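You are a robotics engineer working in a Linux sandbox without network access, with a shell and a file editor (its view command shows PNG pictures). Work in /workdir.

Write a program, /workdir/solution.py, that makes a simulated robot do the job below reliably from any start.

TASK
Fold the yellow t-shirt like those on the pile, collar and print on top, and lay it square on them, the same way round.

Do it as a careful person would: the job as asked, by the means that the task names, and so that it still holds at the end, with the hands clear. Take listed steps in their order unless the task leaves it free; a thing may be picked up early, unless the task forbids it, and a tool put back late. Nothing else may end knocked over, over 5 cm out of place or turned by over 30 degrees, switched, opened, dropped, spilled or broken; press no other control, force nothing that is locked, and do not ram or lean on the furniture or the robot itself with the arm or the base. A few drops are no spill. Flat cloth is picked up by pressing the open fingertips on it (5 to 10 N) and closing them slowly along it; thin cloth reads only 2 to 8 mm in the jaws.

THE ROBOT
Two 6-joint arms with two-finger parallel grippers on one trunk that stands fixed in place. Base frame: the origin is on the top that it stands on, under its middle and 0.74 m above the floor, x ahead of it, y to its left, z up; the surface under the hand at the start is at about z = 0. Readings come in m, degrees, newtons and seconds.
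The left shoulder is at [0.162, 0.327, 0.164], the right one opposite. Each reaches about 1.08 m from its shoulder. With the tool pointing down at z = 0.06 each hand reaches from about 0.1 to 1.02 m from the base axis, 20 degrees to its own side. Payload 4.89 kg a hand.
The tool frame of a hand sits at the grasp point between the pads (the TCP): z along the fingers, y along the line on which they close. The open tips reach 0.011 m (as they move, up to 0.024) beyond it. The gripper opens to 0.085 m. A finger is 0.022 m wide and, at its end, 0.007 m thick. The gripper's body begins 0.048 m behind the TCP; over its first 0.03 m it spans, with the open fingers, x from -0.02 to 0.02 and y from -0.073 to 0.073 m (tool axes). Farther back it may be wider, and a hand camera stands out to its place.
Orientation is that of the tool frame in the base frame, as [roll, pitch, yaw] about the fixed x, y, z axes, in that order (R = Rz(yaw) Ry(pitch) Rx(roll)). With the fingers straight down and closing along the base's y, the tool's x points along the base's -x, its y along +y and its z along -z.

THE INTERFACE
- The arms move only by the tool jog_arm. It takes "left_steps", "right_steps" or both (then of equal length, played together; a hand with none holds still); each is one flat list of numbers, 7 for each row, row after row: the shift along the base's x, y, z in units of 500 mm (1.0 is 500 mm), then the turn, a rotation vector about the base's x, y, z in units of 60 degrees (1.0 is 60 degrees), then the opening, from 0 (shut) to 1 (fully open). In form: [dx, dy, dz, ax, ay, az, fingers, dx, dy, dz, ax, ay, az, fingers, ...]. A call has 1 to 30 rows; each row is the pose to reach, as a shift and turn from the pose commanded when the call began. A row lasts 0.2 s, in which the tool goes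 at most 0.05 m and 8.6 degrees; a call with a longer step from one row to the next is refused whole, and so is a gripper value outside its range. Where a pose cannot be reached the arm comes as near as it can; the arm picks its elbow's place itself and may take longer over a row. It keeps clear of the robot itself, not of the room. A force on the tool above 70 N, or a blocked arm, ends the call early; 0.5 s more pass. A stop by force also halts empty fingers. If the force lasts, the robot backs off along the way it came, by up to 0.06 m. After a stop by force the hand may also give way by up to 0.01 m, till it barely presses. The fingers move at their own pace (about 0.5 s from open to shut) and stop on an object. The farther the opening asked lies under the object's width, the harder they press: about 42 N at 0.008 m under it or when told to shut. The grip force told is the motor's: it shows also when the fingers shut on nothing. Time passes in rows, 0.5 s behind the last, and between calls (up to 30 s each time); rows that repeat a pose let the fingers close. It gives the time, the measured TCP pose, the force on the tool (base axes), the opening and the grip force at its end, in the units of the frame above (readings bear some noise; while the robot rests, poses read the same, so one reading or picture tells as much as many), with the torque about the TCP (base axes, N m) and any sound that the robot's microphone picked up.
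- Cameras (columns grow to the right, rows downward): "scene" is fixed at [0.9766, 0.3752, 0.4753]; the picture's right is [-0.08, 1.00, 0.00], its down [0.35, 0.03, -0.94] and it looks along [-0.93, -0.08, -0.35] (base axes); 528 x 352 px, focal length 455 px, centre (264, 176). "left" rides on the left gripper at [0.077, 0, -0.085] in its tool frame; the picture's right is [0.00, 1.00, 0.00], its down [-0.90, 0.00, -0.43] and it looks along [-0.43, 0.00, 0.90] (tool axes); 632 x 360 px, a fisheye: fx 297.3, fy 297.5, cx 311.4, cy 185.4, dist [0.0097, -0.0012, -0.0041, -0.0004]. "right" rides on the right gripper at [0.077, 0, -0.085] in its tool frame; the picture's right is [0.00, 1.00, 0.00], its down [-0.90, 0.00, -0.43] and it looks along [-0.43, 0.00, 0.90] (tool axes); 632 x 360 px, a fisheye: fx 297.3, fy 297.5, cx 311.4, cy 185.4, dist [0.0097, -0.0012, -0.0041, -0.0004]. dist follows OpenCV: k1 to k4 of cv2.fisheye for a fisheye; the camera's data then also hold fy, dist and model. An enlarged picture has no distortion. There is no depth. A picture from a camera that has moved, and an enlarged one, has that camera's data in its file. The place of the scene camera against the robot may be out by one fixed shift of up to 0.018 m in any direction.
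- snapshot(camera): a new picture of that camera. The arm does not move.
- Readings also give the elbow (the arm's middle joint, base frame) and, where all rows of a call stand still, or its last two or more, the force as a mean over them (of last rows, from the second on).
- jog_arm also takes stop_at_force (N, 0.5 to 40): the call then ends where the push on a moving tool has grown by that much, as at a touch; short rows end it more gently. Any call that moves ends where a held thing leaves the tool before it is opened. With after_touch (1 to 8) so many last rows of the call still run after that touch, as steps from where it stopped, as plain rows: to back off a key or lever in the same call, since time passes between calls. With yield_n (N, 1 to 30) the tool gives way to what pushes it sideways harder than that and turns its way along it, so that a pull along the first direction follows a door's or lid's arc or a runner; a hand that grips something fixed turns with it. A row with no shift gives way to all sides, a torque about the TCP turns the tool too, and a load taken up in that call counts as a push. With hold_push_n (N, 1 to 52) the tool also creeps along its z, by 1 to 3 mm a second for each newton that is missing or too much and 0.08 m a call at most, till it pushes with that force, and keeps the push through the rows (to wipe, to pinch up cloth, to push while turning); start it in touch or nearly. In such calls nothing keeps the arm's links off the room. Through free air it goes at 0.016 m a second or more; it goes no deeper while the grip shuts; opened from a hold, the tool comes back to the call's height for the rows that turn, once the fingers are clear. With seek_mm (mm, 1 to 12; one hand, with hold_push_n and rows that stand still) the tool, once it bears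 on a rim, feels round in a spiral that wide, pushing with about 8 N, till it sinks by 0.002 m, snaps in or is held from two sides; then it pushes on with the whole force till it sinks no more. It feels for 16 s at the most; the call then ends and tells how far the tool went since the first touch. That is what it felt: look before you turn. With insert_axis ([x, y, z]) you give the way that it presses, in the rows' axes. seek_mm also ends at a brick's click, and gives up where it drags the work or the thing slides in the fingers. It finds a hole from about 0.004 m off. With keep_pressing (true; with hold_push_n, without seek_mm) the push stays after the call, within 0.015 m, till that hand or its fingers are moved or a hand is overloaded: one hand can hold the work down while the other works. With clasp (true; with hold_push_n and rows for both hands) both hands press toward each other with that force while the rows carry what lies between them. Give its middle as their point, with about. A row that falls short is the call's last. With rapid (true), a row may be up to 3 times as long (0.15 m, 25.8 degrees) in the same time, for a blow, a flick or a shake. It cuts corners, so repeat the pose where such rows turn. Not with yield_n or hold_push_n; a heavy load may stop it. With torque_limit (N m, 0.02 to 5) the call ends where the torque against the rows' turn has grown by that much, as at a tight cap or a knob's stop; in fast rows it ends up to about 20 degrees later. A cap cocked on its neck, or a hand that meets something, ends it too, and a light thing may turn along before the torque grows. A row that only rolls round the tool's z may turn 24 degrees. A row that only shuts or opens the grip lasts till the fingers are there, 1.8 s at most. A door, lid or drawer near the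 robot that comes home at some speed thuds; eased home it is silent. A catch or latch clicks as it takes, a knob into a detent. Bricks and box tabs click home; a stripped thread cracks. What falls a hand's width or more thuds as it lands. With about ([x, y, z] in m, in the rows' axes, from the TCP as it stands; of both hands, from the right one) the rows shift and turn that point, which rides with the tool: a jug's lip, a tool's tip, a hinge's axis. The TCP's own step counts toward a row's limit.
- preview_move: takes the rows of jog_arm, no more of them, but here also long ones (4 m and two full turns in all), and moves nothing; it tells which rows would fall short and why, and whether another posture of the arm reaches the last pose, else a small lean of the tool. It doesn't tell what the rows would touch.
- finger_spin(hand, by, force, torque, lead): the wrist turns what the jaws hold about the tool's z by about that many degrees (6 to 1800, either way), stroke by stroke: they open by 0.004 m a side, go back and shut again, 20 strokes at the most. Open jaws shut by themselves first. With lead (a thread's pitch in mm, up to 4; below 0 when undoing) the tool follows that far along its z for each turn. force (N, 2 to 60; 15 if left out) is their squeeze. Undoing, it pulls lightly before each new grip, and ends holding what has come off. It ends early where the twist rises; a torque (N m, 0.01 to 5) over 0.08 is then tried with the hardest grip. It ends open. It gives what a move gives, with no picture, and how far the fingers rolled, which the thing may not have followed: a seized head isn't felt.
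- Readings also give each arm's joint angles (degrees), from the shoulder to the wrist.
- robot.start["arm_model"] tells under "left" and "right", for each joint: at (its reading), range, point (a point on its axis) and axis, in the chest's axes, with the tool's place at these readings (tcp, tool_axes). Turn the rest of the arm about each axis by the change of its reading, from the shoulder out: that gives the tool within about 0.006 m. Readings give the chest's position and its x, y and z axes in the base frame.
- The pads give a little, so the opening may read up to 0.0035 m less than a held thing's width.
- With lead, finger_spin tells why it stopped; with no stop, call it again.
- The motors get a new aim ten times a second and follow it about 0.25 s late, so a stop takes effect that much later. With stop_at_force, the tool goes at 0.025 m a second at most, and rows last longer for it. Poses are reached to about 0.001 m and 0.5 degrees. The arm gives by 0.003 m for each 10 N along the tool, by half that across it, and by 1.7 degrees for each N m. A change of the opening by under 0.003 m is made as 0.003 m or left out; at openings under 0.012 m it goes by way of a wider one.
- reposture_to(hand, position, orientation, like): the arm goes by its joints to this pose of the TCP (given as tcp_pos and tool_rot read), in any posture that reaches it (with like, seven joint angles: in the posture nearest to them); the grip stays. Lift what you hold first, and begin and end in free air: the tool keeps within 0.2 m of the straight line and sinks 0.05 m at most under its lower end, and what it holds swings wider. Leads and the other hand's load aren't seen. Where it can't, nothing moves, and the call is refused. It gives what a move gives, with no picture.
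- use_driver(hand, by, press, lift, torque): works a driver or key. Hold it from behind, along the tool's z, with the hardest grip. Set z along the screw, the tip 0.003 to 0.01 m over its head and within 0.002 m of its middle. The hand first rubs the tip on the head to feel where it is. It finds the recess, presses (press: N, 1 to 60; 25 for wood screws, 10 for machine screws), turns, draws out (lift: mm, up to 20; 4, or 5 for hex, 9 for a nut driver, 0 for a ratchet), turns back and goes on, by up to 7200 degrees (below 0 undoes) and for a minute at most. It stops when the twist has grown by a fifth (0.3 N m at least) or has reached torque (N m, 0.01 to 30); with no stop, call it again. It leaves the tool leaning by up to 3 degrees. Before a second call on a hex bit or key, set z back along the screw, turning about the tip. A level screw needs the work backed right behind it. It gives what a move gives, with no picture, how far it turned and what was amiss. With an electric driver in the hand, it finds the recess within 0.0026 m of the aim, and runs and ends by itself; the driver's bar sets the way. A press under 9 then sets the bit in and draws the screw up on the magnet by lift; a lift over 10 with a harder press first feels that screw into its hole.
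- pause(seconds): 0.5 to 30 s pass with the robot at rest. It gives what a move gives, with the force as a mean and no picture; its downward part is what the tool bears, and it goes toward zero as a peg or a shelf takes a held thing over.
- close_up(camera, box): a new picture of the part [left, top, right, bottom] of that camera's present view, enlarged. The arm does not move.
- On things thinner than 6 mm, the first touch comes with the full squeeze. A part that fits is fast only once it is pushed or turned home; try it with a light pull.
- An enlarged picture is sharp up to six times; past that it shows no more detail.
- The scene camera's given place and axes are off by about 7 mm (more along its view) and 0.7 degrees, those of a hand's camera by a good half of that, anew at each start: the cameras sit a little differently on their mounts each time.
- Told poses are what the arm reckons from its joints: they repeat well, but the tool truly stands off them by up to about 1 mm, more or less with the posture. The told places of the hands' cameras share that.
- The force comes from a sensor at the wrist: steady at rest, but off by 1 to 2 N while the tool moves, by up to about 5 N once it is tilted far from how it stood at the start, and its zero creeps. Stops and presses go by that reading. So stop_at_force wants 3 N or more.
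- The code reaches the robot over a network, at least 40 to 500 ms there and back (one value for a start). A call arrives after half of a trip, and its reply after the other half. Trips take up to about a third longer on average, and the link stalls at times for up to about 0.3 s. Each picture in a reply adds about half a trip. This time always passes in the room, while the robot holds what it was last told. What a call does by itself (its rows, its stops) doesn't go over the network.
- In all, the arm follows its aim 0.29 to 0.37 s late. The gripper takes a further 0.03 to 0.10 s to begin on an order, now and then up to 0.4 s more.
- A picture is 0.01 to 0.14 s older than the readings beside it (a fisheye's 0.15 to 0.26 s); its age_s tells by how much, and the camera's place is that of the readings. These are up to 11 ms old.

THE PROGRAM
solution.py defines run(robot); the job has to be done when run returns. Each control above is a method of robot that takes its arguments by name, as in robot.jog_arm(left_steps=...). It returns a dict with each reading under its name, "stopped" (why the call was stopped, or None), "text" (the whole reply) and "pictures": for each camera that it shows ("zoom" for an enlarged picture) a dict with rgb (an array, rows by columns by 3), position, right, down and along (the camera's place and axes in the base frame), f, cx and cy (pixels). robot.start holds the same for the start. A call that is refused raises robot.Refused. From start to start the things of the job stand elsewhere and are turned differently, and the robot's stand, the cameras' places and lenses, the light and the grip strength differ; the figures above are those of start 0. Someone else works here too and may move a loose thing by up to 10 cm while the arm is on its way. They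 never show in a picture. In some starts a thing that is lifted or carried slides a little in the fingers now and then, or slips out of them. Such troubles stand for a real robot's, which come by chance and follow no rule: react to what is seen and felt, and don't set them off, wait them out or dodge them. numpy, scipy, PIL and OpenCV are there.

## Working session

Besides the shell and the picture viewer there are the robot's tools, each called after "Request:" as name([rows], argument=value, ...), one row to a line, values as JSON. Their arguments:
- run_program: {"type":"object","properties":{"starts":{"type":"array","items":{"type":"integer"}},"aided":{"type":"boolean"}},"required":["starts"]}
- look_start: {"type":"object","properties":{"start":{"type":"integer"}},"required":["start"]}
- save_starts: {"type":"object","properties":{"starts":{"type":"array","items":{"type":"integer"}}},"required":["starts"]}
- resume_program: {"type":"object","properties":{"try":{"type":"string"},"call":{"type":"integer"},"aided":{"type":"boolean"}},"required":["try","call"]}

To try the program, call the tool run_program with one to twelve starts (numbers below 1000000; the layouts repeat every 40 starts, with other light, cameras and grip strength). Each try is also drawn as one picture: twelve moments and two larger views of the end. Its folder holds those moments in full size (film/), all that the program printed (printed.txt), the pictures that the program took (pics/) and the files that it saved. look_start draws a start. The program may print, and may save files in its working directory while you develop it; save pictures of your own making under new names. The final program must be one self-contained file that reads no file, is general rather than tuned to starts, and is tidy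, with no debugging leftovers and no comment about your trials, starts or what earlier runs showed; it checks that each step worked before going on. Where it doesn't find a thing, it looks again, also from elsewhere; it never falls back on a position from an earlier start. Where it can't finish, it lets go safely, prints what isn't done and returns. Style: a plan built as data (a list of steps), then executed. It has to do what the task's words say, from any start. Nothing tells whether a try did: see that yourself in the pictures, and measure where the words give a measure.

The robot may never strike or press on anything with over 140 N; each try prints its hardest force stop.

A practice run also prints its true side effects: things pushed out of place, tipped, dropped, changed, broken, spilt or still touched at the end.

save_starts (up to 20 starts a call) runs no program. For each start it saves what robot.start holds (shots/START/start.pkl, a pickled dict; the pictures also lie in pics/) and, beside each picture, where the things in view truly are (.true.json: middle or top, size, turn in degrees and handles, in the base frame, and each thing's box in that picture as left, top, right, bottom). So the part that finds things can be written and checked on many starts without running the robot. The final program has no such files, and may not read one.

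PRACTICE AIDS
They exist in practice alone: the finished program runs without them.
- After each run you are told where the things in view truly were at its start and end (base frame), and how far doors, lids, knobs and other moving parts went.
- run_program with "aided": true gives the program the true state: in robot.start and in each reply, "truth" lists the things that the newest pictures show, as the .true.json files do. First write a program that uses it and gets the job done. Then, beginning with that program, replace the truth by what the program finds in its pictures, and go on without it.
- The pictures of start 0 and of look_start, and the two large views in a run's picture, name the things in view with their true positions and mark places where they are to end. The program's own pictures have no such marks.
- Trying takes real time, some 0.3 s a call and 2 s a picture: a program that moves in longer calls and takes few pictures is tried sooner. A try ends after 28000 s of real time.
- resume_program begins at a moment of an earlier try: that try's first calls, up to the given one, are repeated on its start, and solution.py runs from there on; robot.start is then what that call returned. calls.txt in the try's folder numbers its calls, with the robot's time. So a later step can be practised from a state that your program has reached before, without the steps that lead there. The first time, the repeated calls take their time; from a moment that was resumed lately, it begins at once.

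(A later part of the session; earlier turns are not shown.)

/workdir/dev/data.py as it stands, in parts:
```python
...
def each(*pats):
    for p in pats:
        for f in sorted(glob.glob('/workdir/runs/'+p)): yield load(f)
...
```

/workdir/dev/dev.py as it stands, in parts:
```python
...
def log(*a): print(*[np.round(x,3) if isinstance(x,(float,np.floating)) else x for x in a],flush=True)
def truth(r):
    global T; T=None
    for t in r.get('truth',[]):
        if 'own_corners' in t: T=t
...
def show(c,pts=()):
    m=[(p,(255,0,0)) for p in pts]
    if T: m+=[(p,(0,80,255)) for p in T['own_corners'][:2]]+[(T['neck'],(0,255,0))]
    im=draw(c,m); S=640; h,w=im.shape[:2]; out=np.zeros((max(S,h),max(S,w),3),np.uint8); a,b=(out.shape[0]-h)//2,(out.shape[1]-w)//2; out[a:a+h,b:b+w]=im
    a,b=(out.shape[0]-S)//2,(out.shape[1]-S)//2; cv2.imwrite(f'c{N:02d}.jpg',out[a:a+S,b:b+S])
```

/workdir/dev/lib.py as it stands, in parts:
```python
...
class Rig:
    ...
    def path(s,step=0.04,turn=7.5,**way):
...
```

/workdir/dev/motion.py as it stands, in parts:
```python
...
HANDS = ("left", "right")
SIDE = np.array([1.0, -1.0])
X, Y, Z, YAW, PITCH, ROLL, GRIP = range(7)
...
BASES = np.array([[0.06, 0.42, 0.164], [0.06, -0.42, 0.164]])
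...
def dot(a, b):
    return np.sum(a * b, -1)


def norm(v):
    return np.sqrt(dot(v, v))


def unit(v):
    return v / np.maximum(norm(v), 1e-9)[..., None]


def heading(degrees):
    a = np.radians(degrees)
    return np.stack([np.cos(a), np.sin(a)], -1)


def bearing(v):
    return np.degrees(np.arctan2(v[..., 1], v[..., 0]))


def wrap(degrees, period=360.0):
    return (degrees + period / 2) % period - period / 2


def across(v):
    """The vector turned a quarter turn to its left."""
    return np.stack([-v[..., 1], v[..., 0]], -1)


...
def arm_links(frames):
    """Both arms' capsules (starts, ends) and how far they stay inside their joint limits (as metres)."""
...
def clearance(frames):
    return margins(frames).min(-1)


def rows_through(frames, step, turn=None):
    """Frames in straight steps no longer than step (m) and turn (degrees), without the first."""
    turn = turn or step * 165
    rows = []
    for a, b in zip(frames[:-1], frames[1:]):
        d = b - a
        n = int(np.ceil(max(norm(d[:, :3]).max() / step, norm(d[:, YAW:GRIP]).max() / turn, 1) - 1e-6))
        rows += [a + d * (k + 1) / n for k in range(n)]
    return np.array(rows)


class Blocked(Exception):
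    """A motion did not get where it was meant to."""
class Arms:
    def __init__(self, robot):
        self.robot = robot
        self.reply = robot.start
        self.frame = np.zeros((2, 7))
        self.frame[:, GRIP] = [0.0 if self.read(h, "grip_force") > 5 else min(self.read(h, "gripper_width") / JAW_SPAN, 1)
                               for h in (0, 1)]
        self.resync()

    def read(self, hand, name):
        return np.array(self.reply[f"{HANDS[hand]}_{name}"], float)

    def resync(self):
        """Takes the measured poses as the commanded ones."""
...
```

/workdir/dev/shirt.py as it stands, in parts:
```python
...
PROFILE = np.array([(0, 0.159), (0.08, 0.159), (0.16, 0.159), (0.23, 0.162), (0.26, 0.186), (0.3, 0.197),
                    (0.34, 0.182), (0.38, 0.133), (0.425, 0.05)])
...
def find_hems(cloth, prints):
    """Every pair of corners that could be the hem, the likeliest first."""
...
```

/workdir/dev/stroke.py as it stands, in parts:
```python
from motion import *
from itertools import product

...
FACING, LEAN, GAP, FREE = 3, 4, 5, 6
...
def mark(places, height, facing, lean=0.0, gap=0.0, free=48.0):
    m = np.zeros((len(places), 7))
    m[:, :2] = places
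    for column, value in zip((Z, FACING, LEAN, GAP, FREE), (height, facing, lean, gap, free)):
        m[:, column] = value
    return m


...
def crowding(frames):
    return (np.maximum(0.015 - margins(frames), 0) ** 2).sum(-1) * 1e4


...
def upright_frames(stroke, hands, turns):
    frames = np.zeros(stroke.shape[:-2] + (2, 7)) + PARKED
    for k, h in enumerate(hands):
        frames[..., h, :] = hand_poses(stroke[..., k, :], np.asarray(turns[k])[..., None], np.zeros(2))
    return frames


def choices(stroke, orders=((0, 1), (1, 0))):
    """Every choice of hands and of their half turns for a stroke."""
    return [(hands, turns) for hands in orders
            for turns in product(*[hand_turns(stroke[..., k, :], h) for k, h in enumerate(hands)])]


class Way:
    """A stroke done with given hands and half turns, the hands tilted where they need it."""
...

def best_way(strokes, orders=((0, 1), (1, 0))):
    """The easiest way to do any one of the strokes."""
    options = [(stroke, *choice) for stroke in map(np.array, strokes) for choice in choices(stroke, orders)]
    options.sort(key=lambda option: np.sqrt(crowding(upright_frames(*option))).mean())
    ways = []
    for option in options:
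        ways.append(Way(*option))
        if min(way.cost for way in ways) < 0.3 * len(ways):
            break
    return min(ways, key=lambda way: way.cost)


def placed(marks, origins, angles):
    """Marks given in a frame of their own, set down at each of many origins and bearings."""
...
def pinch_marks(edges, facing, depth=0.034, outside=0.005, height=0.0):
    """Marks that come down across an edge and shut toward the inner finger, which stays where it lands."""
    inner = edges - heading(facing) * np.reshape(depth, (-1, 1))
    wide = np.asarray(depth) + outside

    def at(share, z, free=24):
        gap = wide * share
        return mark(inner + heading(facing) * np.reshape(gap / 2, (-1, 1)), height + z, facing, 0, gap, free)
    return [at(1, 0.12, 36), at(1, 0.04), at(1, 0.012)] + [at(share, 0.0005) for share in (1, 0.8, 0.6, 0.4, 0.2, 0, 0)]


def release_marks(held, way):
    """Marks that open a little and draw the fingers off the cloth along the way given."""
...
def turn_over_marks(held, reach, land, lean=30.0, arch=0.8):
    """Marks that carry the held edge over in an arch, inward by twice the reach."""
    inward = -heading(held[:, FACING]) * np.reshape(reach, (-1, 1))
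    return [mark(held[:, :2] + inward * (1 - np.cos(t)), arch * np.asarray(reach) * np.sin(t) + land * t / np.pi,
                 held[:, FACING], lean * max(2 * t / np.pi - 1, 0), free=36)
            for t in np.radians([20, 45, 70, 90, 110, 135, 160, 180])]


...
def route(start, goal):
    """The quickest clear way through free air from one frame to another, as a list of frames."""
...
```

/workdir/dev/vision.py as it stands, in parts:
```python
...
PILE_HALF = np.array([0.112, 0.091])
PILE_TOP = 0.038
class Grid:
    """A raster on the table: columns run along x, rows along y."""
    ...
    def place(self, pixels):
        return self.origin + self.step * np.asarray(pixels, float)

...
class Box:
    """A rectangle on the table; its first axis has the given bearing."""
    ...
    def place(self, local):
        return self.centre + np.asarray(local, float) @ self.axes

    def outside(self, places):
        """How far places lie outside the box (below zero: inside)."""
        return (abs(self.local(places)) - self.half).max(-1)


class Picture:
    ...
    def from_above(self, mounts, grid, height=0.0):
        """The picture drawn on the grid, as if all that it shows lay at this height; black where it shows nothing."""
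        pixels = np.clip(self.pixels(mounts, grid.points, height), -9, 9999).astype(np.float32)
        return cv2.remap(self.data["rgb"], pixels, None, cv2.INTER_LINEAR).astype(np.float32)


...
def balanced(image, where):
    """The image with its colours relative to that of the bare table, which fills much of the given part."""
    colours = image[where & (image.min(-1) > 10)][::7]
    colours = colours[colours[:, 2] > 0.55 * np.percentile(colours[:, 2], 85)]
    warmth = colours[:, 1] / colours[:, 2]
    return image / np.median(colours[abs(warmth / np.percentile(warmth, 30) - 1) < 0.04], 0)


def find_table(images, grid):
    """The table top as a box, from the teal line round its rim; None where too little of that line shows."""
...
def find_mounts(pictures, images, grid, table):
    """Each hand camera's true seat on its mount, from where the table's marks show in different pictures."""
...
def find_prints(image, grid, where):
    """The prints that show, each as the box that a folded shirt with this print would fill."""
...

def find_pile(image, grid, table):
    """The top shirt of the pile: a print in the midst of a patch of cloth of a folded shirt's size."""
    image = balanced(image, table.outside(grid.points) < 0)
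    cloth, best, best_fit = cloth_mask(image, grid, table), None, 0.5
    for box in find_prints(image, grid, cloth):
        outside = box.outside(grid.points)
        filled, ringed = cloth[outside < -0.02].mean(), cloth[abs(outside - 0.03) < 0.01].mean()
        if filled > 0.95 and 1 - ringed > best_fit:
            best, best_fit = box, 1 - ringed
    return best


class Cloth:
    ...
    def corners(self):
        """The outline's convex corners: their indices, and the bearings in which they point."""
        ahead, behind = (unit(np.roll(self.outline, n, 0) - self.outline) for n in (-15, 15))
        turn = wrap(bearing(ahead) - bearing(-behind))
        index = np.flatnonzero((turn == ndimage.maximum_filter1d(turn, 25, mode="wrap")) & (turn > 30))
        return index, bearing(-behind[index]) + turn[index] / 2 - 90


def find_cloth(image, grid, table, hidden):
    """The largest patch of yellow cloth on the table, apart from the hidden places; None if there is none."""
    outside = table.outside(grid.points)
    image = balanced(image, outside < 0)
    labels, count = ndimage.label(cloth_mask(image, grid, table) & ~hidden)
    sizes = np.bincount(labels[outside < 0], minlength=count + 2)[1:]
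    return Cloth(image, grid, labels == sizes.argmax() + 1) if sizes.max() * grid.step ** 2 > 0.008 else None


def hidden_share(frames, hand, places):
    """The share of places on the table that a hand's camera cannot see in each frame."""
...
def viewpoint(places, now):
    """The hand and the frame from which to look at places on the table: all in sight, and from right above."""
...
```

View /workdir/dev/v.png

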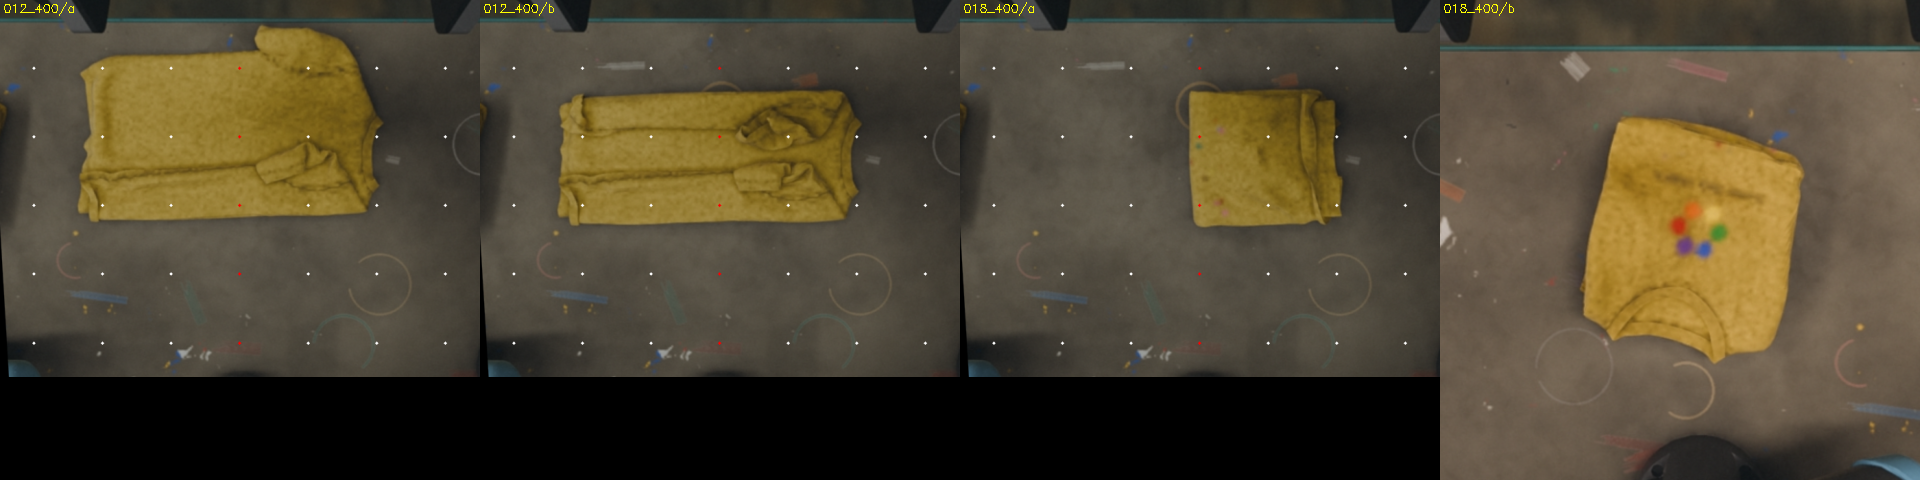

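```bash
cd /workdir/dev; python3 - <<'E'
s=open('motion.py').read()
s=s.replace('''        self.reply = robot.start
        self.frame = np.zeros((2, 7))
''','''        self.reply = robot.start
        self.frame, self.trail = np.zeros((2, 7)), []
''')
s=s.replace('''                self.resync()
                return False
        return True
''','''                self.resync()
                self.trail += list(part[:norm(part[..., :3] - self.frame[:, :3]).sum(-1).argmin()])
                return False
            self.trail += list(part)
        return True
''')
s=s.replace('''def rows_through(''','''def overreach(frames, table):
    """How far the arms get out over the table's rim, where furniture may stand."""
    places = np.concatenate(arm_links(frames)[:2], -2)[..., :2]
    beyond = np.minimum(table.outside(places) - 0.07, norm(places - BASES[:, None, :2]) - 0.5)
    return beyond.max((-1, -2)).clip(0)


def rows_through(''')
open('motion.py','w').write(s)

s=open('stroke.py').read()
s=s.replace('''    options.sort(key=lambda option: np.sqrt(crowding(upright_frames(*option))).mean())
''','''    options.sort(key=lambda option: awkwardness(upright_frames(*option)))
''')
s=s.replace('''def best_way(''','''def awkwardness(frames):
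    wound = bearing(frames[-1, :, :2] - BASES[:, :2]) + 20 * SIDE - frames[-1, :, YAW]
    return np.sqrt(crowding(frames)).mean() + abs(wound).sum() / 1000


def least_crowding(strokes):
    """For each of many strokes, how crowded the arms get in the best way to do it with upright hands."""
    return np.sqrt(np.min([crowding(upright_frames(strokes, *choice)).max(-1) for choice in choices(strokes)], 0))


def best_way(''')
s=s.replace('''[at(share, 0.0005) for share in (1, 0.8, 0.6, 0.4, 0.2, 0, 0)]''','''[at(share, 0.0005) for share in (1, 0.85, 0.7, 0.55, 0.4, 0, 0)]''')
open('stroke.py','w').write(s)

s=open('vision.py').read()
s=s.replace('''def find_pile(image, grid, table):
    """The top shirt of the pile: a print in the midst of a patch of cloth of a folded shirt's size."""
''','''def find_pile(image, grid, table, last_seen):
    """The top shirt of the pile: a print in the midst of a patch of cloth of a folded shirt's size."""
''')
s=s.replace('''        if filled > 0.95 and 1 - ringed > best_fit:
''','''        near = last_seen is None or norm(box.centre - last_seen.centre) < 0.13 and abs(wrap(box.angle - last_seen.angle)) < 35
        if near and filled > 0.95 and 1 - ringed > best_fit:
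''')
s=s.replace('''        return index, bearing(-behind[index]) + turn[index] / 2 - 90
''','''        return index, bearing(-behind[index]) + turn[index] / 2 - 90

    def facings(self):
        """The bearing in which the outline faces outward at each of its places."""
        return bearing(np.roll(self.outline, -10, 0) - np.roll(self.outline, 10, 0)) - 90

    def reach(self, frame, axis, levels):
        """The lowest and the highest coordinate of the cloth along an axis of the frame, at levels of the other."""
        local = frame.local(self.outline)
        near = abs(local[:, 1 - axis] - np.reshape(levels, (-1, 1))) < 0.003
        return np.where(near, local[:, axis], np.inf).min(-1), np.where(near, local[:, axis], -np.inf).max(-1)
''')
open('vision.py','w').write(s)
E
cat >> shirt.py <<'E'


def centre_line(cloth, hem):
    """The frame from the middle of the hem toward the middle of the collar, and the shirt's length along it."""
    frame = hem.frame
    for _ in range(2):
        local = frame.local(cloth.grid.points[cloth.mask])
        neck = local[local[:, X] > local[:, X].max() - 0.025]
        collar = frame.place([local[:, X].max(), np.percentile(neck[:, Y], (3, 97)).mean()])
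        frame = Box(frame.centre, bearing(collar - frame.centre), (0, 0))
    return frame, norm(collar - frame.centre)
E
cat > site_.py <<'E'
from shirt import *
import dev  # DEV

# ---------------------------------------------------------------- room on the table
SITE_GRID = Grid((0.3, 0), np.array([0.9, 1.2]), 0.01)
FOLD_LINE = 0.088
HALF_FOLD_AT = 0.197
PILE_HEIGHT = 0.042
DRAG = [0.1]
# Where the hands must get to when they fold a shirt whose hem is at the origin and whose collar lies along x.
FOLD_REACHES = [[mark([(0.03, side * a), (0.32, side * b)], 0, side * 90) for a, b in ((0.14, 0.19), (0.04, 0))]
                for side in (1, -1)] + [[mark([(along, -0.07), (along, 0.07)], 0, 180) for along in (0.02, 0.38)]]


def swing_marks(start, end):
    """Marks that carry two grips from one mark to another, turning them about their middle."""
    turn, marks = end[..., 0, FACING] - start[..., 0, FACING], []
    spans = start[..., :2] - start[..., :2].mean(-2, keepdims=True)
    for share in (0.25, 0.5, 0.75):
        m, ahead = start + (end - start) * share, heading(turn * share)[..., None, :]
        m[..., :2] = m[..., :2].mean(-2, keepdims=True) + spans[..., :1] * ahead + spans[..., 1:] * across(ahead)
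        marks.append(m)
    return np.stack(marks, -3)


def lay_marks(sides, length, facing, lean):
    """Marks that lay a hanging cloth out along x and draw it straight, ending with the grips beside the origin."""
    def at(along, height, lean=0.0, free=48):
        return mark([(along, side) for side in sides], height, facing, lean, 0, free)
    marks = [at(length + DRAG[0], length + 0.08), at(length + DRAG[0] - 0.07, length - 0.01),
             at(0.5 * length, 0.48 * length, lean / 3), at(0.25 * length, 0.2 * length, 2 * lean / 3),
             at(0.05, 0.02, lean, 36), at(0.015, 0.008, lean, 36)]
    return marks + release_marks(marks[-1], np.array([180.0, 180.0]))


def stack_marks(sides, length):
    """Marks that lay a packet hanging from its folded edge on a pile whose middle is the origin, collar along x."""
    end = 0.04 - PILE_HALF[0]
    marks = [mark([(end + length + 0.015, side) for side in sides], PILE_HEIGHT + length + 0.05, 0)]
    for t in np.radians(np.arange(0, 91, 15)):
        marks.append(mark([(end + (length + 0.015) * (1 - np.sin(t)), side) for side in sides],
                          PILE_HEIGHT + 0.008 + (length + 0.005) * np.cos(t) * (1 - 0.1 * np.sin(t)),
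                          0, 40 * np.degrees(t) / 90, free=48 if t < 1.2 else 36))
    return marks + release_marks(marks[-1], np.array([180.0, 180.0]))


class Site:
    """The room on the table: what it costs to have cloth lie over the rim, or near the pile or the robot."""

    def __init__(self, table, pile):
        self.table, self.pile, p = table, pile, SITE_GRID.points
        self.rim = np.minimum(table.outside(p) + 0.035, 0.2).clip(0) ** 2 * 700
        gaps = [pile.outside(p) - 0.02, norm(p) - 0.07] + [norm(p - base[:2]) - 0.11 for base in BASES]
        self.things = sum((0.04 - gap).clip(0) ** 2 for gap in gaps) * 700
        room = np.min(gaps + [-table.outside(p), 0.3 - abs(p[..., X] - 0.33), 0.4 - abs(p[..., Y])], 0)
        self.middle = p.reshape(-1, 2)[room.argmax()]
        origins, angles, costs = self.placings(PROFILE, np.arange(-180, 180, 7.5))
        self.folding_places = origins, angles, costs + self.folding_costs(origins, angles)
        self.best_angle = angles[self.folding_places[2].argmin()]

    def costs(self, layer, origins, angle, profile):
        patch = np.array([(along, share * half) for along, half in profile for share in np.linspace(-1, 1, 7)])
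        places = origins[:, None] + patch @ [heading(angle), heading(angle + 90)]
        column, row = np.moveaxis(np.rint((places - SITE_GRID.origin) / SITE_GRID.step).astype(int), -1, 0)
        values = layer[row.clip(0, layer.shape[0] - 1), column.clip(0, layer.shape[1] - 1)]
        return values.max(-1) + 3 * values.mean(-1)

    def placings(self, profile, angles):
        """The roomiest origins for each bearing of a patch with this profile of (distance ahead, half width)."""
        spots = np.stack(np.meshgrid(np.arange(-0.1, 0.7, 0.015), np.arange(-0.55, 0.55, 0.015)), -1).reshape(-1, 2)
        length, found = profile[-1][0], []
        for angle in angles:
            cost = self.costs(self.rim + self.things, spots, angle, profile)
            cost += self.costs(self.rim, spots, angle, profile[:1])
            cost += 0.3 * self.costs(self.things, spots, angle, [(length, 0.16), (length + 0.08, 0.13)])
            cost += 6 * norm(spots + length / 2 * heading(angle) - (0.35, 0)) ** 2
            found += [(*spots[k], angle, cost[k]) for k in np.argsort(cost)[[0, 2, 5, 9, 14, 22, 34, 50, 75, 110]]]
        found = np.array(found)
        return found[:, :2], found[:, 2], found[:, 3]

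    def folding_costs(self, origins, angles):
        """How crowded the arms get in folding a shirt that lies at each place and in bringing it to the pile."""
        sides = (-0.07, 0.07)
        lifted = placed([mark([(along, side) for side in sides], height, 180) for along, height in ((0.23, 0), (0.4, 0.25))],
                        origins, angles)
        turned = angles + 180 + wrap(self.pile.angle - angles - 180)
        stacked = placed(stack_marks(sides[::-1], 0.19)[0:5:4], self.pile.centre + 0 * origins, turned)
        strokes = [placed(reach, origins, angles) for reach in FOLD_REACHES]
        strokes.append(np.concatenate([lifted, swing_marks(lifted[:, 1], stacked[:, 0]), stacked], 1))
        return sum(map(least_crowding, strokes)) / 2 + abs(turned - angles - 180) / 200

    def lay(self, held, way, length, facings, profile=None, left_side=0):
        """The best way to lay out what hangs from the held mark, and the places that it will cover.

        Without a profile it is laid where it can be folded. left_side tells which hand holds the shirt's left side
        (1 the left, -1 the right), so that the shirt can be turned toward that place."""
        options = []
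        for facing in facings:
            straight = held[0, FACING] - facing
            origins, angles, costs = (self.folding_places if profile is None else
                                      self.placings(profile, straight + np.arange(-120, 121, 7.5)))
            angles = straight + wrap(angles - straight)
            sides = dot(held[:, :2] - held[:, :2].mean(0), across(heading(straight)))
            strokes = placed(lay_marks(sides, length, facing, -25 if facing else 35), origins, angles)
            strokes = np.concatenate([swing_marks(held, strokes[:, 0]), strokes], 1)
            frames = upright_frames(strokes[:, [1, 3, 5, 8, 14]], way.hands, way.turns)
            costs = costs + np.sqrt(crowding(frames).max(-1)) / 2 + (overreach(frames, self.table).max(-1) / 0.04) ** 2
            costs += abs(angles - straight) / 300 + 0.3 * (facing == 0)
            if left_side:
                lefts = bearing(left_side * (strokes[:, -1, 0, :2] - strokes[:, -1, 1, :2]))
                costs += (abs(wrap(lefts - self.best_angle - 90)) - 60).clip(0) / 15
            options += [(costs[k], strokes[k], Box(origins[k], angles[k], (0, 0))) for k in np.argsort(costs)[:10]]
        tried = []
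        for cost, stroke, frame in sorted(options, key=lambda option: option[0]):
            lay = Way(stroke, way.hands, way.turns)
            tried.append((cost + lay.cost, lay, frame))
            if lay.room > 0.003:
                break
        cost, lay, frame = min(tried, key=lambda option: option[0])
        dev.log('lay', frame.centre, wrap(frame.angle), 'flip', lay.marks[-1, 0, LEAN] > 0, 'cost', cost, 'room', lay.room, len(tried))  # DEV
        return lay, frame.place([(along, side * half) for along, half in (PROFILE if profile is None else profile) for side in (1, -1)])
E
cat > job.py <<'E'
from site_ import *

# ---------------------------------------------------------------- the job
WIDE_GRID = Grid((0.3, 0), np.array([0.65, 0.95]), 0.0025)
SURVEY = np.array([[[0.40, 0.27, 0.58, 0, -20, 0, 1], [0.40, -0.27, 0.58, 0, -20, 0, 1]],
                   [[0.36, 0.33, 0.52, 50, -20, 0, 1], [0.36, -0.33, 0.52, -50, -20, 0, 1]],
                   [[0.38, 0.20, 0.46, -50, -20, 0, 1], [0.38, -0.20, 0.46, 50, -20, 0, 1]]], float)
PINCH_MARKS, RELEASE_MARKS = 10, 6
SHOULDER = [45]


class Setback(Exception):
    """A step did not work."""


def fringe(places, margin):
    """Places on the rim of what the given ones span, and a margin beyond."""
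    ways = heading(np.arange(0, 360, 20.0))
    return places[(ways @ places.T).argmax(-1)] + margin * ways


class Grasp:
    """Two places on the cloth's rim by which to lift it, and what is known of them."""

    def __init__(self, name, edges, facings, widest, face_up=None, left_first=0):
        self.name, self.edges, self.facings, self.widest = name, np.array(edges), np.array(facings, float), widest
        self.face_up, self.left_first = face_up, left_first


class Job:
    def __init__(self, robot):
        self.robot, self.arms = robot, Arms(robot)
        self.random = np.random.default_rng(0)
        self.mounts = np.zeros((2, 6))
        self.table = self.pile = self.site = self.cloth = self.expected = self.shirt = self.length = None

    # -------------------------------------------------------- looking
    def go(self, frame, rest=0):
        self.arms.move(route(self.arms.frame, frame) + [frame] * rest, 0.11)

    def snapshot(self, hand):
        return Picture(self.robot.snapshot(camera=HANDS[hand])["pictures"][HANDS[hand]], hand)

    def note_pile(self, picture):
        pile = find_pile(picture.from_above(self.mounts, WIDE_GRID, PILE_TOP), WIDE_GRID, self.table, self.pile)
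        if pile and (self.site is None or norm(pile.centre - self.site.pile.centre) > 0.015):
            self.site = Site(self.table, pile)
        self.pile = pile or self.pile
        return pile is not None

    def cloth_in(self, picture, grid, height=0.006):
        camera = picture.camera(self.mounts)[0]
        over_pile = camera[:2] + (grid.points - camera[:2]) * (camera[2] - PILE_TOP) / (camera[2] - height)
        hidden = np.minimum(self.pile.outside(grid.points), self.pile.outside(over_pile)) < 0.012
        return find_cloth(picture.from_above(self.mounts, grid, height), grid, self.table, hidden)

    def survey(self):
        pictures = []
        for frame in SURVEY:
            self.go(frame, rest=3)
            pictures += [self.snapshot(hand) for hand in (0, 1)]
        images = [picture.from_above(self.mounts, WIDE_GRID) for picture in pictures]
        self.table = find_table(images, WIDE_GRID)
        if self.table is None:
            raise Setback("the table's rim was not found")
        self.mounts = find_mounts(pictures, images, WIDE_GRID, self.table)
        self.table = find_table([p.from_above(self.mounts, WIDE_GRID) for p in pictures], WIDE_GRID) or self.table
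        if not any(self.note_pile(picture) for picture in pictures):
            raise Setback("the pile was not found")
        cloths = [cloth for cloth in (self.cloth_in(picture, WIDE_GRID) for picture in pictures[:2]) if cloth]
        if not cloths:
            raise Setback("the loose shirt was not found")
        self.expected = max(cloths, key=lambda cloth: cloth.area).outline
        dev.log('survey', self.table.centre, self.table.angle, self.pile.centre, self.pile.angle, 'best', self.site.best_angle, self.site.folding_places[2].min())  # DEV

    def look_from_above(self, places):
        """Takes a hand's camera over the places and returns its picture."""
        hand, frame = viewpoint(places, self.arms.frame)
        self.go(frame, rest=3)
        return self.snapshot(hand)

    def enlarge(self, picture, places, height=0.0):
        pixels = picture.pixels(self.mounts, places, height)
        size = picture.data["rgb"].shape[1::-1]
        box = [*np.clip(pixels.min(0), 0, size), *np.clip(pixels.max(0), 0, size)]
        reply = self.robot.close_up(camera=HANDS[picture.hand], box=[int(v) for v in box])
        dev.truth(reply)  # DEV
        return Picture(reply["pictures"]["zoom"], picture.hand)

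    def look(self, height=0.006):
        """Finds the loose shirt anew, where it is expected or else wherever it shows, and the pile with it."""
        places = fringe(self.expected, 0.03)
        for _ in range(3):
            picture = self.look_from_above(places)
            self.note_pile(picture)
            cloth = self.cloth_in(picture, WIDE_GRID)
            if cloth is None:
                self.survey()
                places = fringe(self.expected, 0.03)
                continue
            places = fringe(cloth.outline, 0.015)
            if hidden_share(self.arms.frame, picture.hand, places) == 0:
                break
            places = fringe(cloth.outline, 0.05)
        low, high = places.min(0), places.max(0)
        grid = Grid((low + high) / 2, (high - low) / 2 + 0.06, 0.001)
        self.cloth = self.cloth_in(self.enlarge(picture, fringe(places, 0.04)), grid, height)
        if self.cloth is None:
            raise Setback("the loose shirt was not found")
        self.expected = self.cloth.outline
        dev.cloth(self)  # DEV
        return self.cloth

    def look_at_pile(self):
        places = fringe(self.pile.place(PILE_HALF * [(1, 1), (1, -1), (-1, 1), (-1, -1)]), 0.05)
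        picture = self.enlarge(self.look_from_above(places), places, PILE_TOP)
        return picture

    # -------------------------------------------------------- handling
    def holding(self):
        return all(0.0006 < self.arms.read(h, "gripper_width") < 0.03 for h in (0, 1))

    def pinch(self, way):
        """Does the first marks of a stroke, which pinch the cloth, and shuts anew any grip that is slack."""
        self.arms.move(route(self.arms.frame, way.frames[0]) + [way.frames[1]] * 2, 0.11)
        self.arms.resync()
        self.arms.move(way.frames[2:PINCH_MARKS])
        for _ in range(2):
            slack = [h for h in (0, 1) if self.arms.read(h, "grip_force") < 12]
            if slack:
                eased = self.arms.frame.copy()
                eased[slack, GRIP] = 0.15
                self.arms.move([eased, way.frames[PINCH_MARKS - 1]])
        self.arms.trail = list(way.frames[[0, 1, 2, 2, 3, PINCH_MARKS - 1]])
        if not self.holding():
            raise Blocked("a pinch took no cloth")

    def carry(self, frames, step=0.048):
        self.arms.move(frames, step)
        if not self.holding():
            raise Blocked("a grip lost the cloth")

    def finish(self, frames, step=0.048):
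        """Does the rest of a stroke, which ends by letting go."""
        self.carry(frames[:-RELEASE_MARKS], step)
        self.arms.trail = list(frames[:-RELEASE_MARKS - 1:-1])
        self.arms.move(frames[-RELEASE_MARKS:])

    def take_back(self):
        """Goes back along the stroke that failed, and lets go where it began."""
        trail = self.arms.trail[::-1]
        self.arms.play(rows_through([self.arms.frame, *trail], 0.048))

    def stretch(self, way, widest):
        """Draws the hands apart till the cloth between them is taut; returns the mark that they then hold."""
        held, start = way.marks[-1].copy(), self.arms.frame.copy()
        span = held[0, :2] - held[1, :2]
        apart = np.outer((0.5, -0.5), unit(span))
        goal = start.copy()
        goal[:, :2] += apart * max(widest - norm(span), 0.002)
        taut = not self.arms.play(rows_through([start, goal], 0.005), stop_at_force=3.5)
        if not self.holding():
            raise Blocked("a grip lost the cloth")
        held[:, :2] += (self.arms.frame - start)[:, :2] - 0.012 * taut * apart
        return held

    # -------------------------------------------------------- spreading the shirt out
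    def way_to_lift(self, grasp):
        """How to pinch the places of a grasp and hold them up side by side; None if the hands can't get at them."""
        if self.table.outside(grasp.edges).max() > 0.005 or self.pile.outside(grasp.edges).min() < 0.03:
            return None
        strokes = []
        for order in ([0, 1], [1, 0]):
            marks = pinch_marks(grasp.edges[order], grasp.facings[order], 0.028)
            held = marks[-1]
            span, middle = held[0, :2] - held[1, :2], held[:, :2].mean(0)
            turn = wrap(90 - bearing(span))
            square = bearing(span) + 90 * np.sign(dot(heading(grasp.facings).sum(0), across(span)) + 1e-9)
            marks.append(mark(held[:, :2], 0.08, held[:, FACING]))
            for share in (0.15, 0.4, 0.7, 1):
                spans = np.outer((0.5, -0.5), norm(span) * heading(bearing(span) + turn * share))
                facings = held[:, FACING] + (wrap(square - held[:, FACING]) + turn) * share
                marks.append(mark(middle + (self.site.middle - middle) * share + spans, 0.49 * share ** 0.5, facings))
            strokes.append(marks)
        way = best_way(strokes, [(0, 1)])
        dev.log('pick', grasp.name, way.cost, way.room)  # DEV
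        return way if way.room > -0.003 else None

    def spread(self, grasp, way):
        """Lifts the cloth by a grasp, pulls it taut between the hands and lays it out."""
        self.pinch(way)
        self.carry(way.frames[PINCH_MARKS:])
        held = self.stretch(way, grasp.widest)
        half = norm(held[0, :2] - held[1, :2]) / 2
        dev.log('span', 2 * half)  # DEV
        way.turns = np.array(way.turns) + held[:, FACING] - held[0, FACING]
        held[:, FACING] = held[0, FACING]
        if grasp.name == "hem":
            lay, self.expected = self.site.lay(held, way, 0.41, [0 if grasp.face_up else 180])
        else:
            length = 0.31 if half > 0.2 else 0.37 if grasp.name == "shoulders" else 0.43
            profile = [(length * s, half + 0.03 + (0.13 - half) * s) for s in np.linspace(0, 1, 6)]
            left_takes_first = norm(grasp.edges - way.marks[0, 0, :2]).argmin() == 0
            left_side = grasp.left_first * (1 if left_takes_first else -1)
            lay, self.expected = self.site.lay(held, way, length, (180, 0), profile, left_side)
        self.carry([*lay.frames[:4], lay.frames[3]])
        self.finish(lay.frames[4:])

    def hem_grasp(self, hem, face_up):
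        if hem.width < 0.29:
            return Grasp("hem", hem.corners, hem.facings, 0.31, face_up)
        edges = hem.corners + np.outer((1, -1), 0.018 * unit(hem.corners[1] - hem.corners[0]))
        return Grasp("hem", edges, [hem.frame.angle + 180] * 2, 0.288, face_up)

    def shoulder_grasp(self, frame, face_up):
        facings = frame.angle + np.array([1, -1]) * SHOULDER[0]
        local = frame.local(self.cloth.outline)
        upper = self.cloth.outline[(local[:, X] > 0.25) & (abs(local[:, Y]) > 0.125)]
        edges = upper[(heading(facings) @ upper.T).argmax(-1)]
        return Grasp("shoulders", edges, facings, 0.52, face_up, -1 if face_up else 1)

    def wide_grasps(self):
        """Pairs of places on the outline, corners and far-apart ones first."""
        outline, facings = self.cloth.outline, self.cloth.facings()
        index, pointing = self.cloth.corners()
        facings[index] = pointing
        picks = np.union1d(index, np.arange(0, len(outline), 20))
        bonus = 0.04 * np.isin(picks, index) + self.random.uniform(0, 0.01, len(picks))
        apart = norm(outline[picks, None] - outline[picks])
        merit = np.triu(np.minimum(apart, 0.4) + bonus[:, None] + bonus) * (apart > 0.1) * (apart < 0.5)
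        for k in np.argsort(-merit, axis=None)[:60]:
            pair = picks[list(np.unravel_index(k, merit.shape))]
            yield Grasp("corners", outline[pair], facings[pair], 0.52)

    def flatten(self):
        """Lifts and lays the shirt till it lies flat on its face, untwisted, where it can be folded."""
        history = []
        for _ in range(8):
            cloth = self.look()
            prints = find_prints(cloth.image, cloth.grid, cloth.mask)
            hems, face_up = find_hems(cloth, prints), bool(prints)
            grasps = [self.hem_grasp(hem, face_up) for hem in hems[:2] if hem.likeness > 0.6]
            dev.log('hems', [(round(h.fit, 2), round(h.likeness, 2), round(h.width, 3)) for h in hems[:2]], face_up)  # DEV
            if history[-1:] == ["hem"] and hems and hems[0].fit > 0.78:
                self.shirt, self.length = centre_line(cloth, hems[0])
                untwisted = "shoulders" in history[-3:]
                if untwisted and hems[0].fit > 0.9 and hems[0].width > 0.29:
                    cost = self.site.folding_costs(self.shirt.centre[None], np.array([self.shirt.angle]))[0]
                    dev.log('foldcost', cost, self.length, wrap(self.shirt.angle - hems[0].frame.angle))  # DEV
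                    if not face_up and cost < 6:
                        return
                else:
                    grasps.insert(0, self.shoulder_grasp(self.shirt, face_up))
            for grasp in chain(grasps, self.wide_grasps()):
                way = self.way_to_lift(grasp)
                if way:
                    break
            else:
                raise Setback("the hands cannot get at the shirt")
            dev.show(cloth, grasp.edges)  # DEV
            try:
                self.spread(grasp, way)
                history.append(grasp.name)
            except Blocked as error:
                dev.log('BLOCKED', error)  # DEV
                self.take_back()
        raise Setback("the shirt does not lie flat")

    # -------------------------------------------------------- folding
    def turn_over(self, edges, facing, depth, reaches, land, lean):
        """Pinches an edge at two places of the shirt's frame and turns it over."""
        dev.show(self.cloth, self.shirt.place(edges))  # DEV
        facings = np.full(2, self.shirt.angle + facing)
        marks = pinch_marks(self.shirt.place(edges), facings, depth)
        marks += turn_over_marks(marks[-1], reaches, land, lean)
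        way = best_way([marks + release_marks(marks[-1], facings + 180)])
        dev.log('fold', way.cost, way.room)  # DEV
        self.pinch(way)
        self.finish(way.frames[PINCH_MARKS:], 0.03)

    def fold_side(self, side):
        hem_end = self.cloth.reach(self.shirt, X, side * 0.135)[0][0]
        levels = np.append(hem_end + 0.028, np.arange(0.29, 0.34, 0.005))
        widths = side * self.cloth.reach(self.shirt, Y, levels)[side > 0]
        picks = [0, 1 + widths[1:].argmax()]
        edges = np.stack([levels[picks], side * widths[picks]], -1)
        self.turn_over(edges, side * 90, 0.024, widths[picks] - FOLD_LINE - 0.028, 0.012, 0)
        self.look(0.008)
        dev.log('side', *self.cloth.reach(self.shirt, Y, np.arange(0.03, 0.4, 0.05)))  # DEV

    def fold_in_half(self):
        middle = np.mean(self.cloth.reach(self.shirt, Y, (0.04, 0.06)))
        sides = middle + np.array([-0.07, 0.07])
        ends = self.cloth.reach(self.shirt, X, sides)[0]
        top = self.shirt.local(self.cloth.outline)[:, X].max()
        self.turn_over(np.stack([ends, sides], -1), 180, 0.034, top - 0.232 - ends - 0.034, 0.02, 30)
        self.look(0.015)
        dev.log('half', *self.cloth.reach(self.shirt, X, np.linspace(-0.08, 0.08, 5)), *self.cloth.reach(self.shirt, Y, np.arange(0.22, 0.4, 0.04)))  # DEV

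    def stack(self):
        cloth = self.cloth
        picture = self.look_at_pile()
        self.note_pile(picture)
        dev.pile(self, picture, PILE_TOP)  # DEV
        low, high = cloth.reach(self.shirt, Y, (0.24, 0.27, 0.3))
        sides = np.mean([low, high]) + np.array([-0.07, 0.07])
        ends = cloth.reach(self.shirt, X, sides)[0]
        facings, length = np.full(2, self.shirt.angle + 180), 0.19
        marks = pinch_marks(self.shirt.place(np.stack([ends, sides], -1)), facings)
        held = marks[-1]
        marks += [mark(held[:, :2] - heading(facings) * length * (1 - np.cos(t)), length * np.sin(t), facings)
                  for t in np.radians([20, 45, 70, 90])]
        marks.append(mark(marks[-1][:, :2], PILE_HEIGHT + length + 0.05, facings))
        turned = facings[:1] + wrap(self.pile.angle - facings[0])
        laid = placed(stack_marks((0.07, -0.07), length), self.pile.centre[None], turned)[0]
        way = best_way([[*marks, *swing_marks(marks[-1], laid[0]), *laid]])
        dev.log('stack', way.cost, way.room, overreach(way.frames, self.table).max())  # DEV
        self.pinch(way)
        self.carry(way.frames[PINCH_MARKS:PINCH_MARKS + 9], 0.035)
        self.finish(way.frames[PINCH_MARKS + 9:], 0.03)
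        dev.pile(self, self.look_at_pile(), 0.06)  # DEV
E
sed -i 's/^from itertools import product/from itertools import chain, product/' stroke.py
cat >> dev.py <<'E'
def pile(job,picture,h):
    global N; N+=1
    from vision import Grid,balanced,PILE_HALF
    g=Grid((0,0),0.16,0.0005); loc=g.points.copy(); g.points=job.pile.place(loc); im=picture.from_above(job.mounts,g,h)
    im=np.clip(balanced(im,np.ones(im.shape[:2],bool))*105,0,255).astype(np.uint8)
    pickle.dump(dict(data=picture.data,hand=picture.hand,mounts=job.mounts,T=T,pile=(job.pile.centre,job.pile.angle),table=(job.table.centre,job.table.angle,job.table.half)),open(f'p{N:02d}.pkl','wb'))
    a=((0.16-np.array([0.1145,0.0945]))/0.0005).astype(int); cv2.rectangle(im,tuple(a.tolist()),tuple((640-a).tolist()),(255,0,0),1)
    cv2.imwrite(f'c{N:02d}.jpg',np.ascontiguousarray(im.transpose(1,0,2)[::-1,::-1,::-1])); log('PILE',N,job.pile.centre,job.pile.angle,T and {k:v for k,v in T.items() if k in('size','centre','yaw','top_z','lies_open')})
E
cat > ../solution.py <<'E'
import sys,os,traceback; sys.path.insert(0,'/workdir/dev')
from job import *
def run(robot):
    k=dev.start(); SHOULDER[0]=(30,55,85)[k%3]; DRAG[0]=(0.09,0.15)[(k//40)%2]
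    try:
        j=Job(robot); j.survey(); j.flatten(); j.fold_side(1); j.fold_side(-1); j.fold_in_half(); j.stack()
    except Exception: traceback.print_exc(file=sys.stdout)
E
cat > fake.py <<'E'
# offline dry run of the planners with real pictures
import pickle,time,sys,os
from data import *
class A:
    def __init__(s): s.frame=SURVEY[-1].copy(); s.worst=1; s.t=0; s.trail=[]
    def move(s,fr,step=0.048,**k):
        r=rows_through([s.frame,*fr],step); c=clearance(r).min(); s.worst=min(s.worst,c); s.frame=r[-1]; s.t+=len(r)*0.2+0.7
    def play(s,r,**k): s.frame=r[-1]; return True
    def resync(s): pass
    def read(s,h,n): return 0.003 if 'width' in n else 30
dev.show=lambda *a:None; dev.pile=lambda *a:None
if __name__=='__main__':
    cs=list(each('022_start41/c0[1257].pkl')); cs=[cs[0],cs[1],cs[3],cs[2],cs[3]]+[cs[3]]*9
    j=Job.__new__(Job); j.arms=A(); j.random=np.random.default_rng(0); j.table,j.pile=cs[0].table,cs[0].pile; t=time.time(); j.site=Site(j.table,j.pile); print(time.time()-t,j.site.best_angle)
    def look(h=0): j.cloth=cs.pop(0); return j.cloth
    j.look=look; j.look_at_pile=lambda:None; j.note_pile=lambda p:None
    j.flatten(); j.fold_side(1); j.fold_side(-1); j.fold_in_half(); j.stack(); print(j.arms.worst,j.arms.t,time.time()-t)
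E
python3 fake.py
```

```text
2.2510323524475098 15.0
hems [(np.float64(0.23), np.float64(0.27), np.float64(0.218)), (np.float64(0.19), np.float64(0.18), np.float64(0.192))] False
pick corners 0.0 0.043
span 0.52
lay [ 0.215 -0.37 ] 37.5 flip False cost 2.573 room 0.006 1
hems [(np.float64(0.74), np.float64(0.93), np.float64(0.287)), (np.float64(0.73), np.float64(0.5), np.float64(0.286))] True
pick corners 0.0 0.03
span 0.52
lay [ 0.485 -0.1  ] 165.0 flip True cost 3.161 room 0.012 2
hems [(np.float64(0.93), np.float64(0.94), np.float64(0.32)), (np.float64(0.81), np.float64(0.71), np.float64(0.215))] False
pick hem 0.0 0.026
span 0.288
lay [ 0.095 -0.01 ] 0.0 flip False cost 3.315 room 0.012 1
hems [(np.float64(0.91), np.float64(0.85), np.float64(0.274)), (np.float64(0.78), np.float64(0.72), np.float64(0.258))] False
pick shoulders 0.0 0.045
span 0.52
lay [ 0.47 -0.16] 157.5 flip False cost 2.147 room 0.006 1
hems [(np.float64(0.93), np.float64(0.94), np.float64(0.32)), (np.float64(0.81), np.float64(0.71), np.float64(0.215))] False
pick hem 0.0 0.026
span 0.288
lay [ 0.095 -0.01 ] 0.0 flip False cost 3.315 room 0.012 1
hems [(np.float64(0.93), np.float64(0.94), np.float64(0.32)), (np.float64(0.81), np.float64(0.71), np.float64(0.215))] False
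foldcost 1.794 0.425 1.859
fold 0.0 0.035
side [-0.162 -0.16  -0.161 -0.159 -0.155 -0.177 -0.177 -0.12 ] [0.158 0.155 0.153 0.152 0.149 0.18  0.175 0.138]
fold 0.0 0.023
side [-0.162 -0.16  -0.161 -0.159 -0.155 -0.177 -0.177 -0.12 ] [0.158 0.155 0.153 0.152 0.149 0.18  0.175 0.138]
fold 0.0 0.016
half [0.    0.001 0.002 0.003 0.001] [0.398 0.424 0.414 0.42  0.4  ] [-0.154 -0.177 -0.177 -0.175 -0.12 ] [0.15  0.173 0.187 0.172 0.138]
stack 0.04 0.015 0.0
0.0025736021368200877 133.69999999999996 7.04377555847168
```

```bash
cd /workdir/dev; python3 - <<'E'
s=open('job.py').read()
s=s.replace('''        self.arms.move(route(self.arms.frame, frame) + [frame] * rest, 0.11)
''','''        self.arms.trail = [self.arms.frame.copy()]
        self.arms.move(route(self.arms.frame, frame) + list(then), 0.11)
''').replace("def go(self, frame, rest=0):","def go(self, frame, then):").replace("self.go(frame, rest=3)","self.go(frame, [frame] * 3)")
s=s.replace("self.arms.move(route(self.arms.frame, way.frames[0]) + [way.frames[1]] * 2, 0.11)","self.go(way.frames[0], way.frames[[1, 1]])")
s=s.replace("self.pile.outside(grasp.edges).min() < 0.03","self.pile.outside(grasp.edges).min() < 0.022")
s=s.replace('''            profile = [(length * s, half + 0.03 + (0.13 - half) * s) for s in np.linspace(0, 1, 6)]
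''','''            widths = np.linspace(half + 0.03, 0.17, 6) + (grasp.name != "shoulders") * np.array([0, 0.02, 0.04, 0.04, 0.04, 0])
            profile = list(zip(np.linspace(0, length, 6), widths))
''')
open('job.py','w').write(s)
E
python3 fake.py | tail -3
cat > logs.sh <<'E'
#!/bin/bash
# compact logs of a run: logs.sh RUN [starts...]
r=$1; shift; for k in ${@:-$(ls -d /workdir/runs/${r}_* | sed 's/.*start//')}; do echo "== $k: $(grep -v '^  \[' /workdir/runs/${r}_start$k/log.txt | sed 's/np.float64//g' | awk '/^LOOK/{printf " |%s ", $2; next} /^hems/{gsub(/[()]/,"");printf "%s%s%s %s ", $2,$3,$4,($NF=="True"?"up":""); next} /^span/{printf "s%s ", $2; next} /^lay/{sub(/.*\] /,"");printf "lay%d%s c%.1f ",$1,($3=="True"?"F":""),$5; next} /^pick/{printf "%s ",$2; next} /^side|^half|^fold |^  File|^    |^Trace|^survey/{next} {printf "%s; ",$0}')"; done
E
chmod +x logs.sh
```

```text
half [0.    0.001 0.002 0.003 0.001] [0.398 0.424 0.414 0.42  0.4  ] [-0.154 -0.177 -0.177 -0.175 -0.12 ] [0.15  0.173 0.187 0.172 0.138]
stack 0.04 0.015 0.0
-0.0032357578924209172 116.09999999999995 5.622620105743408
```

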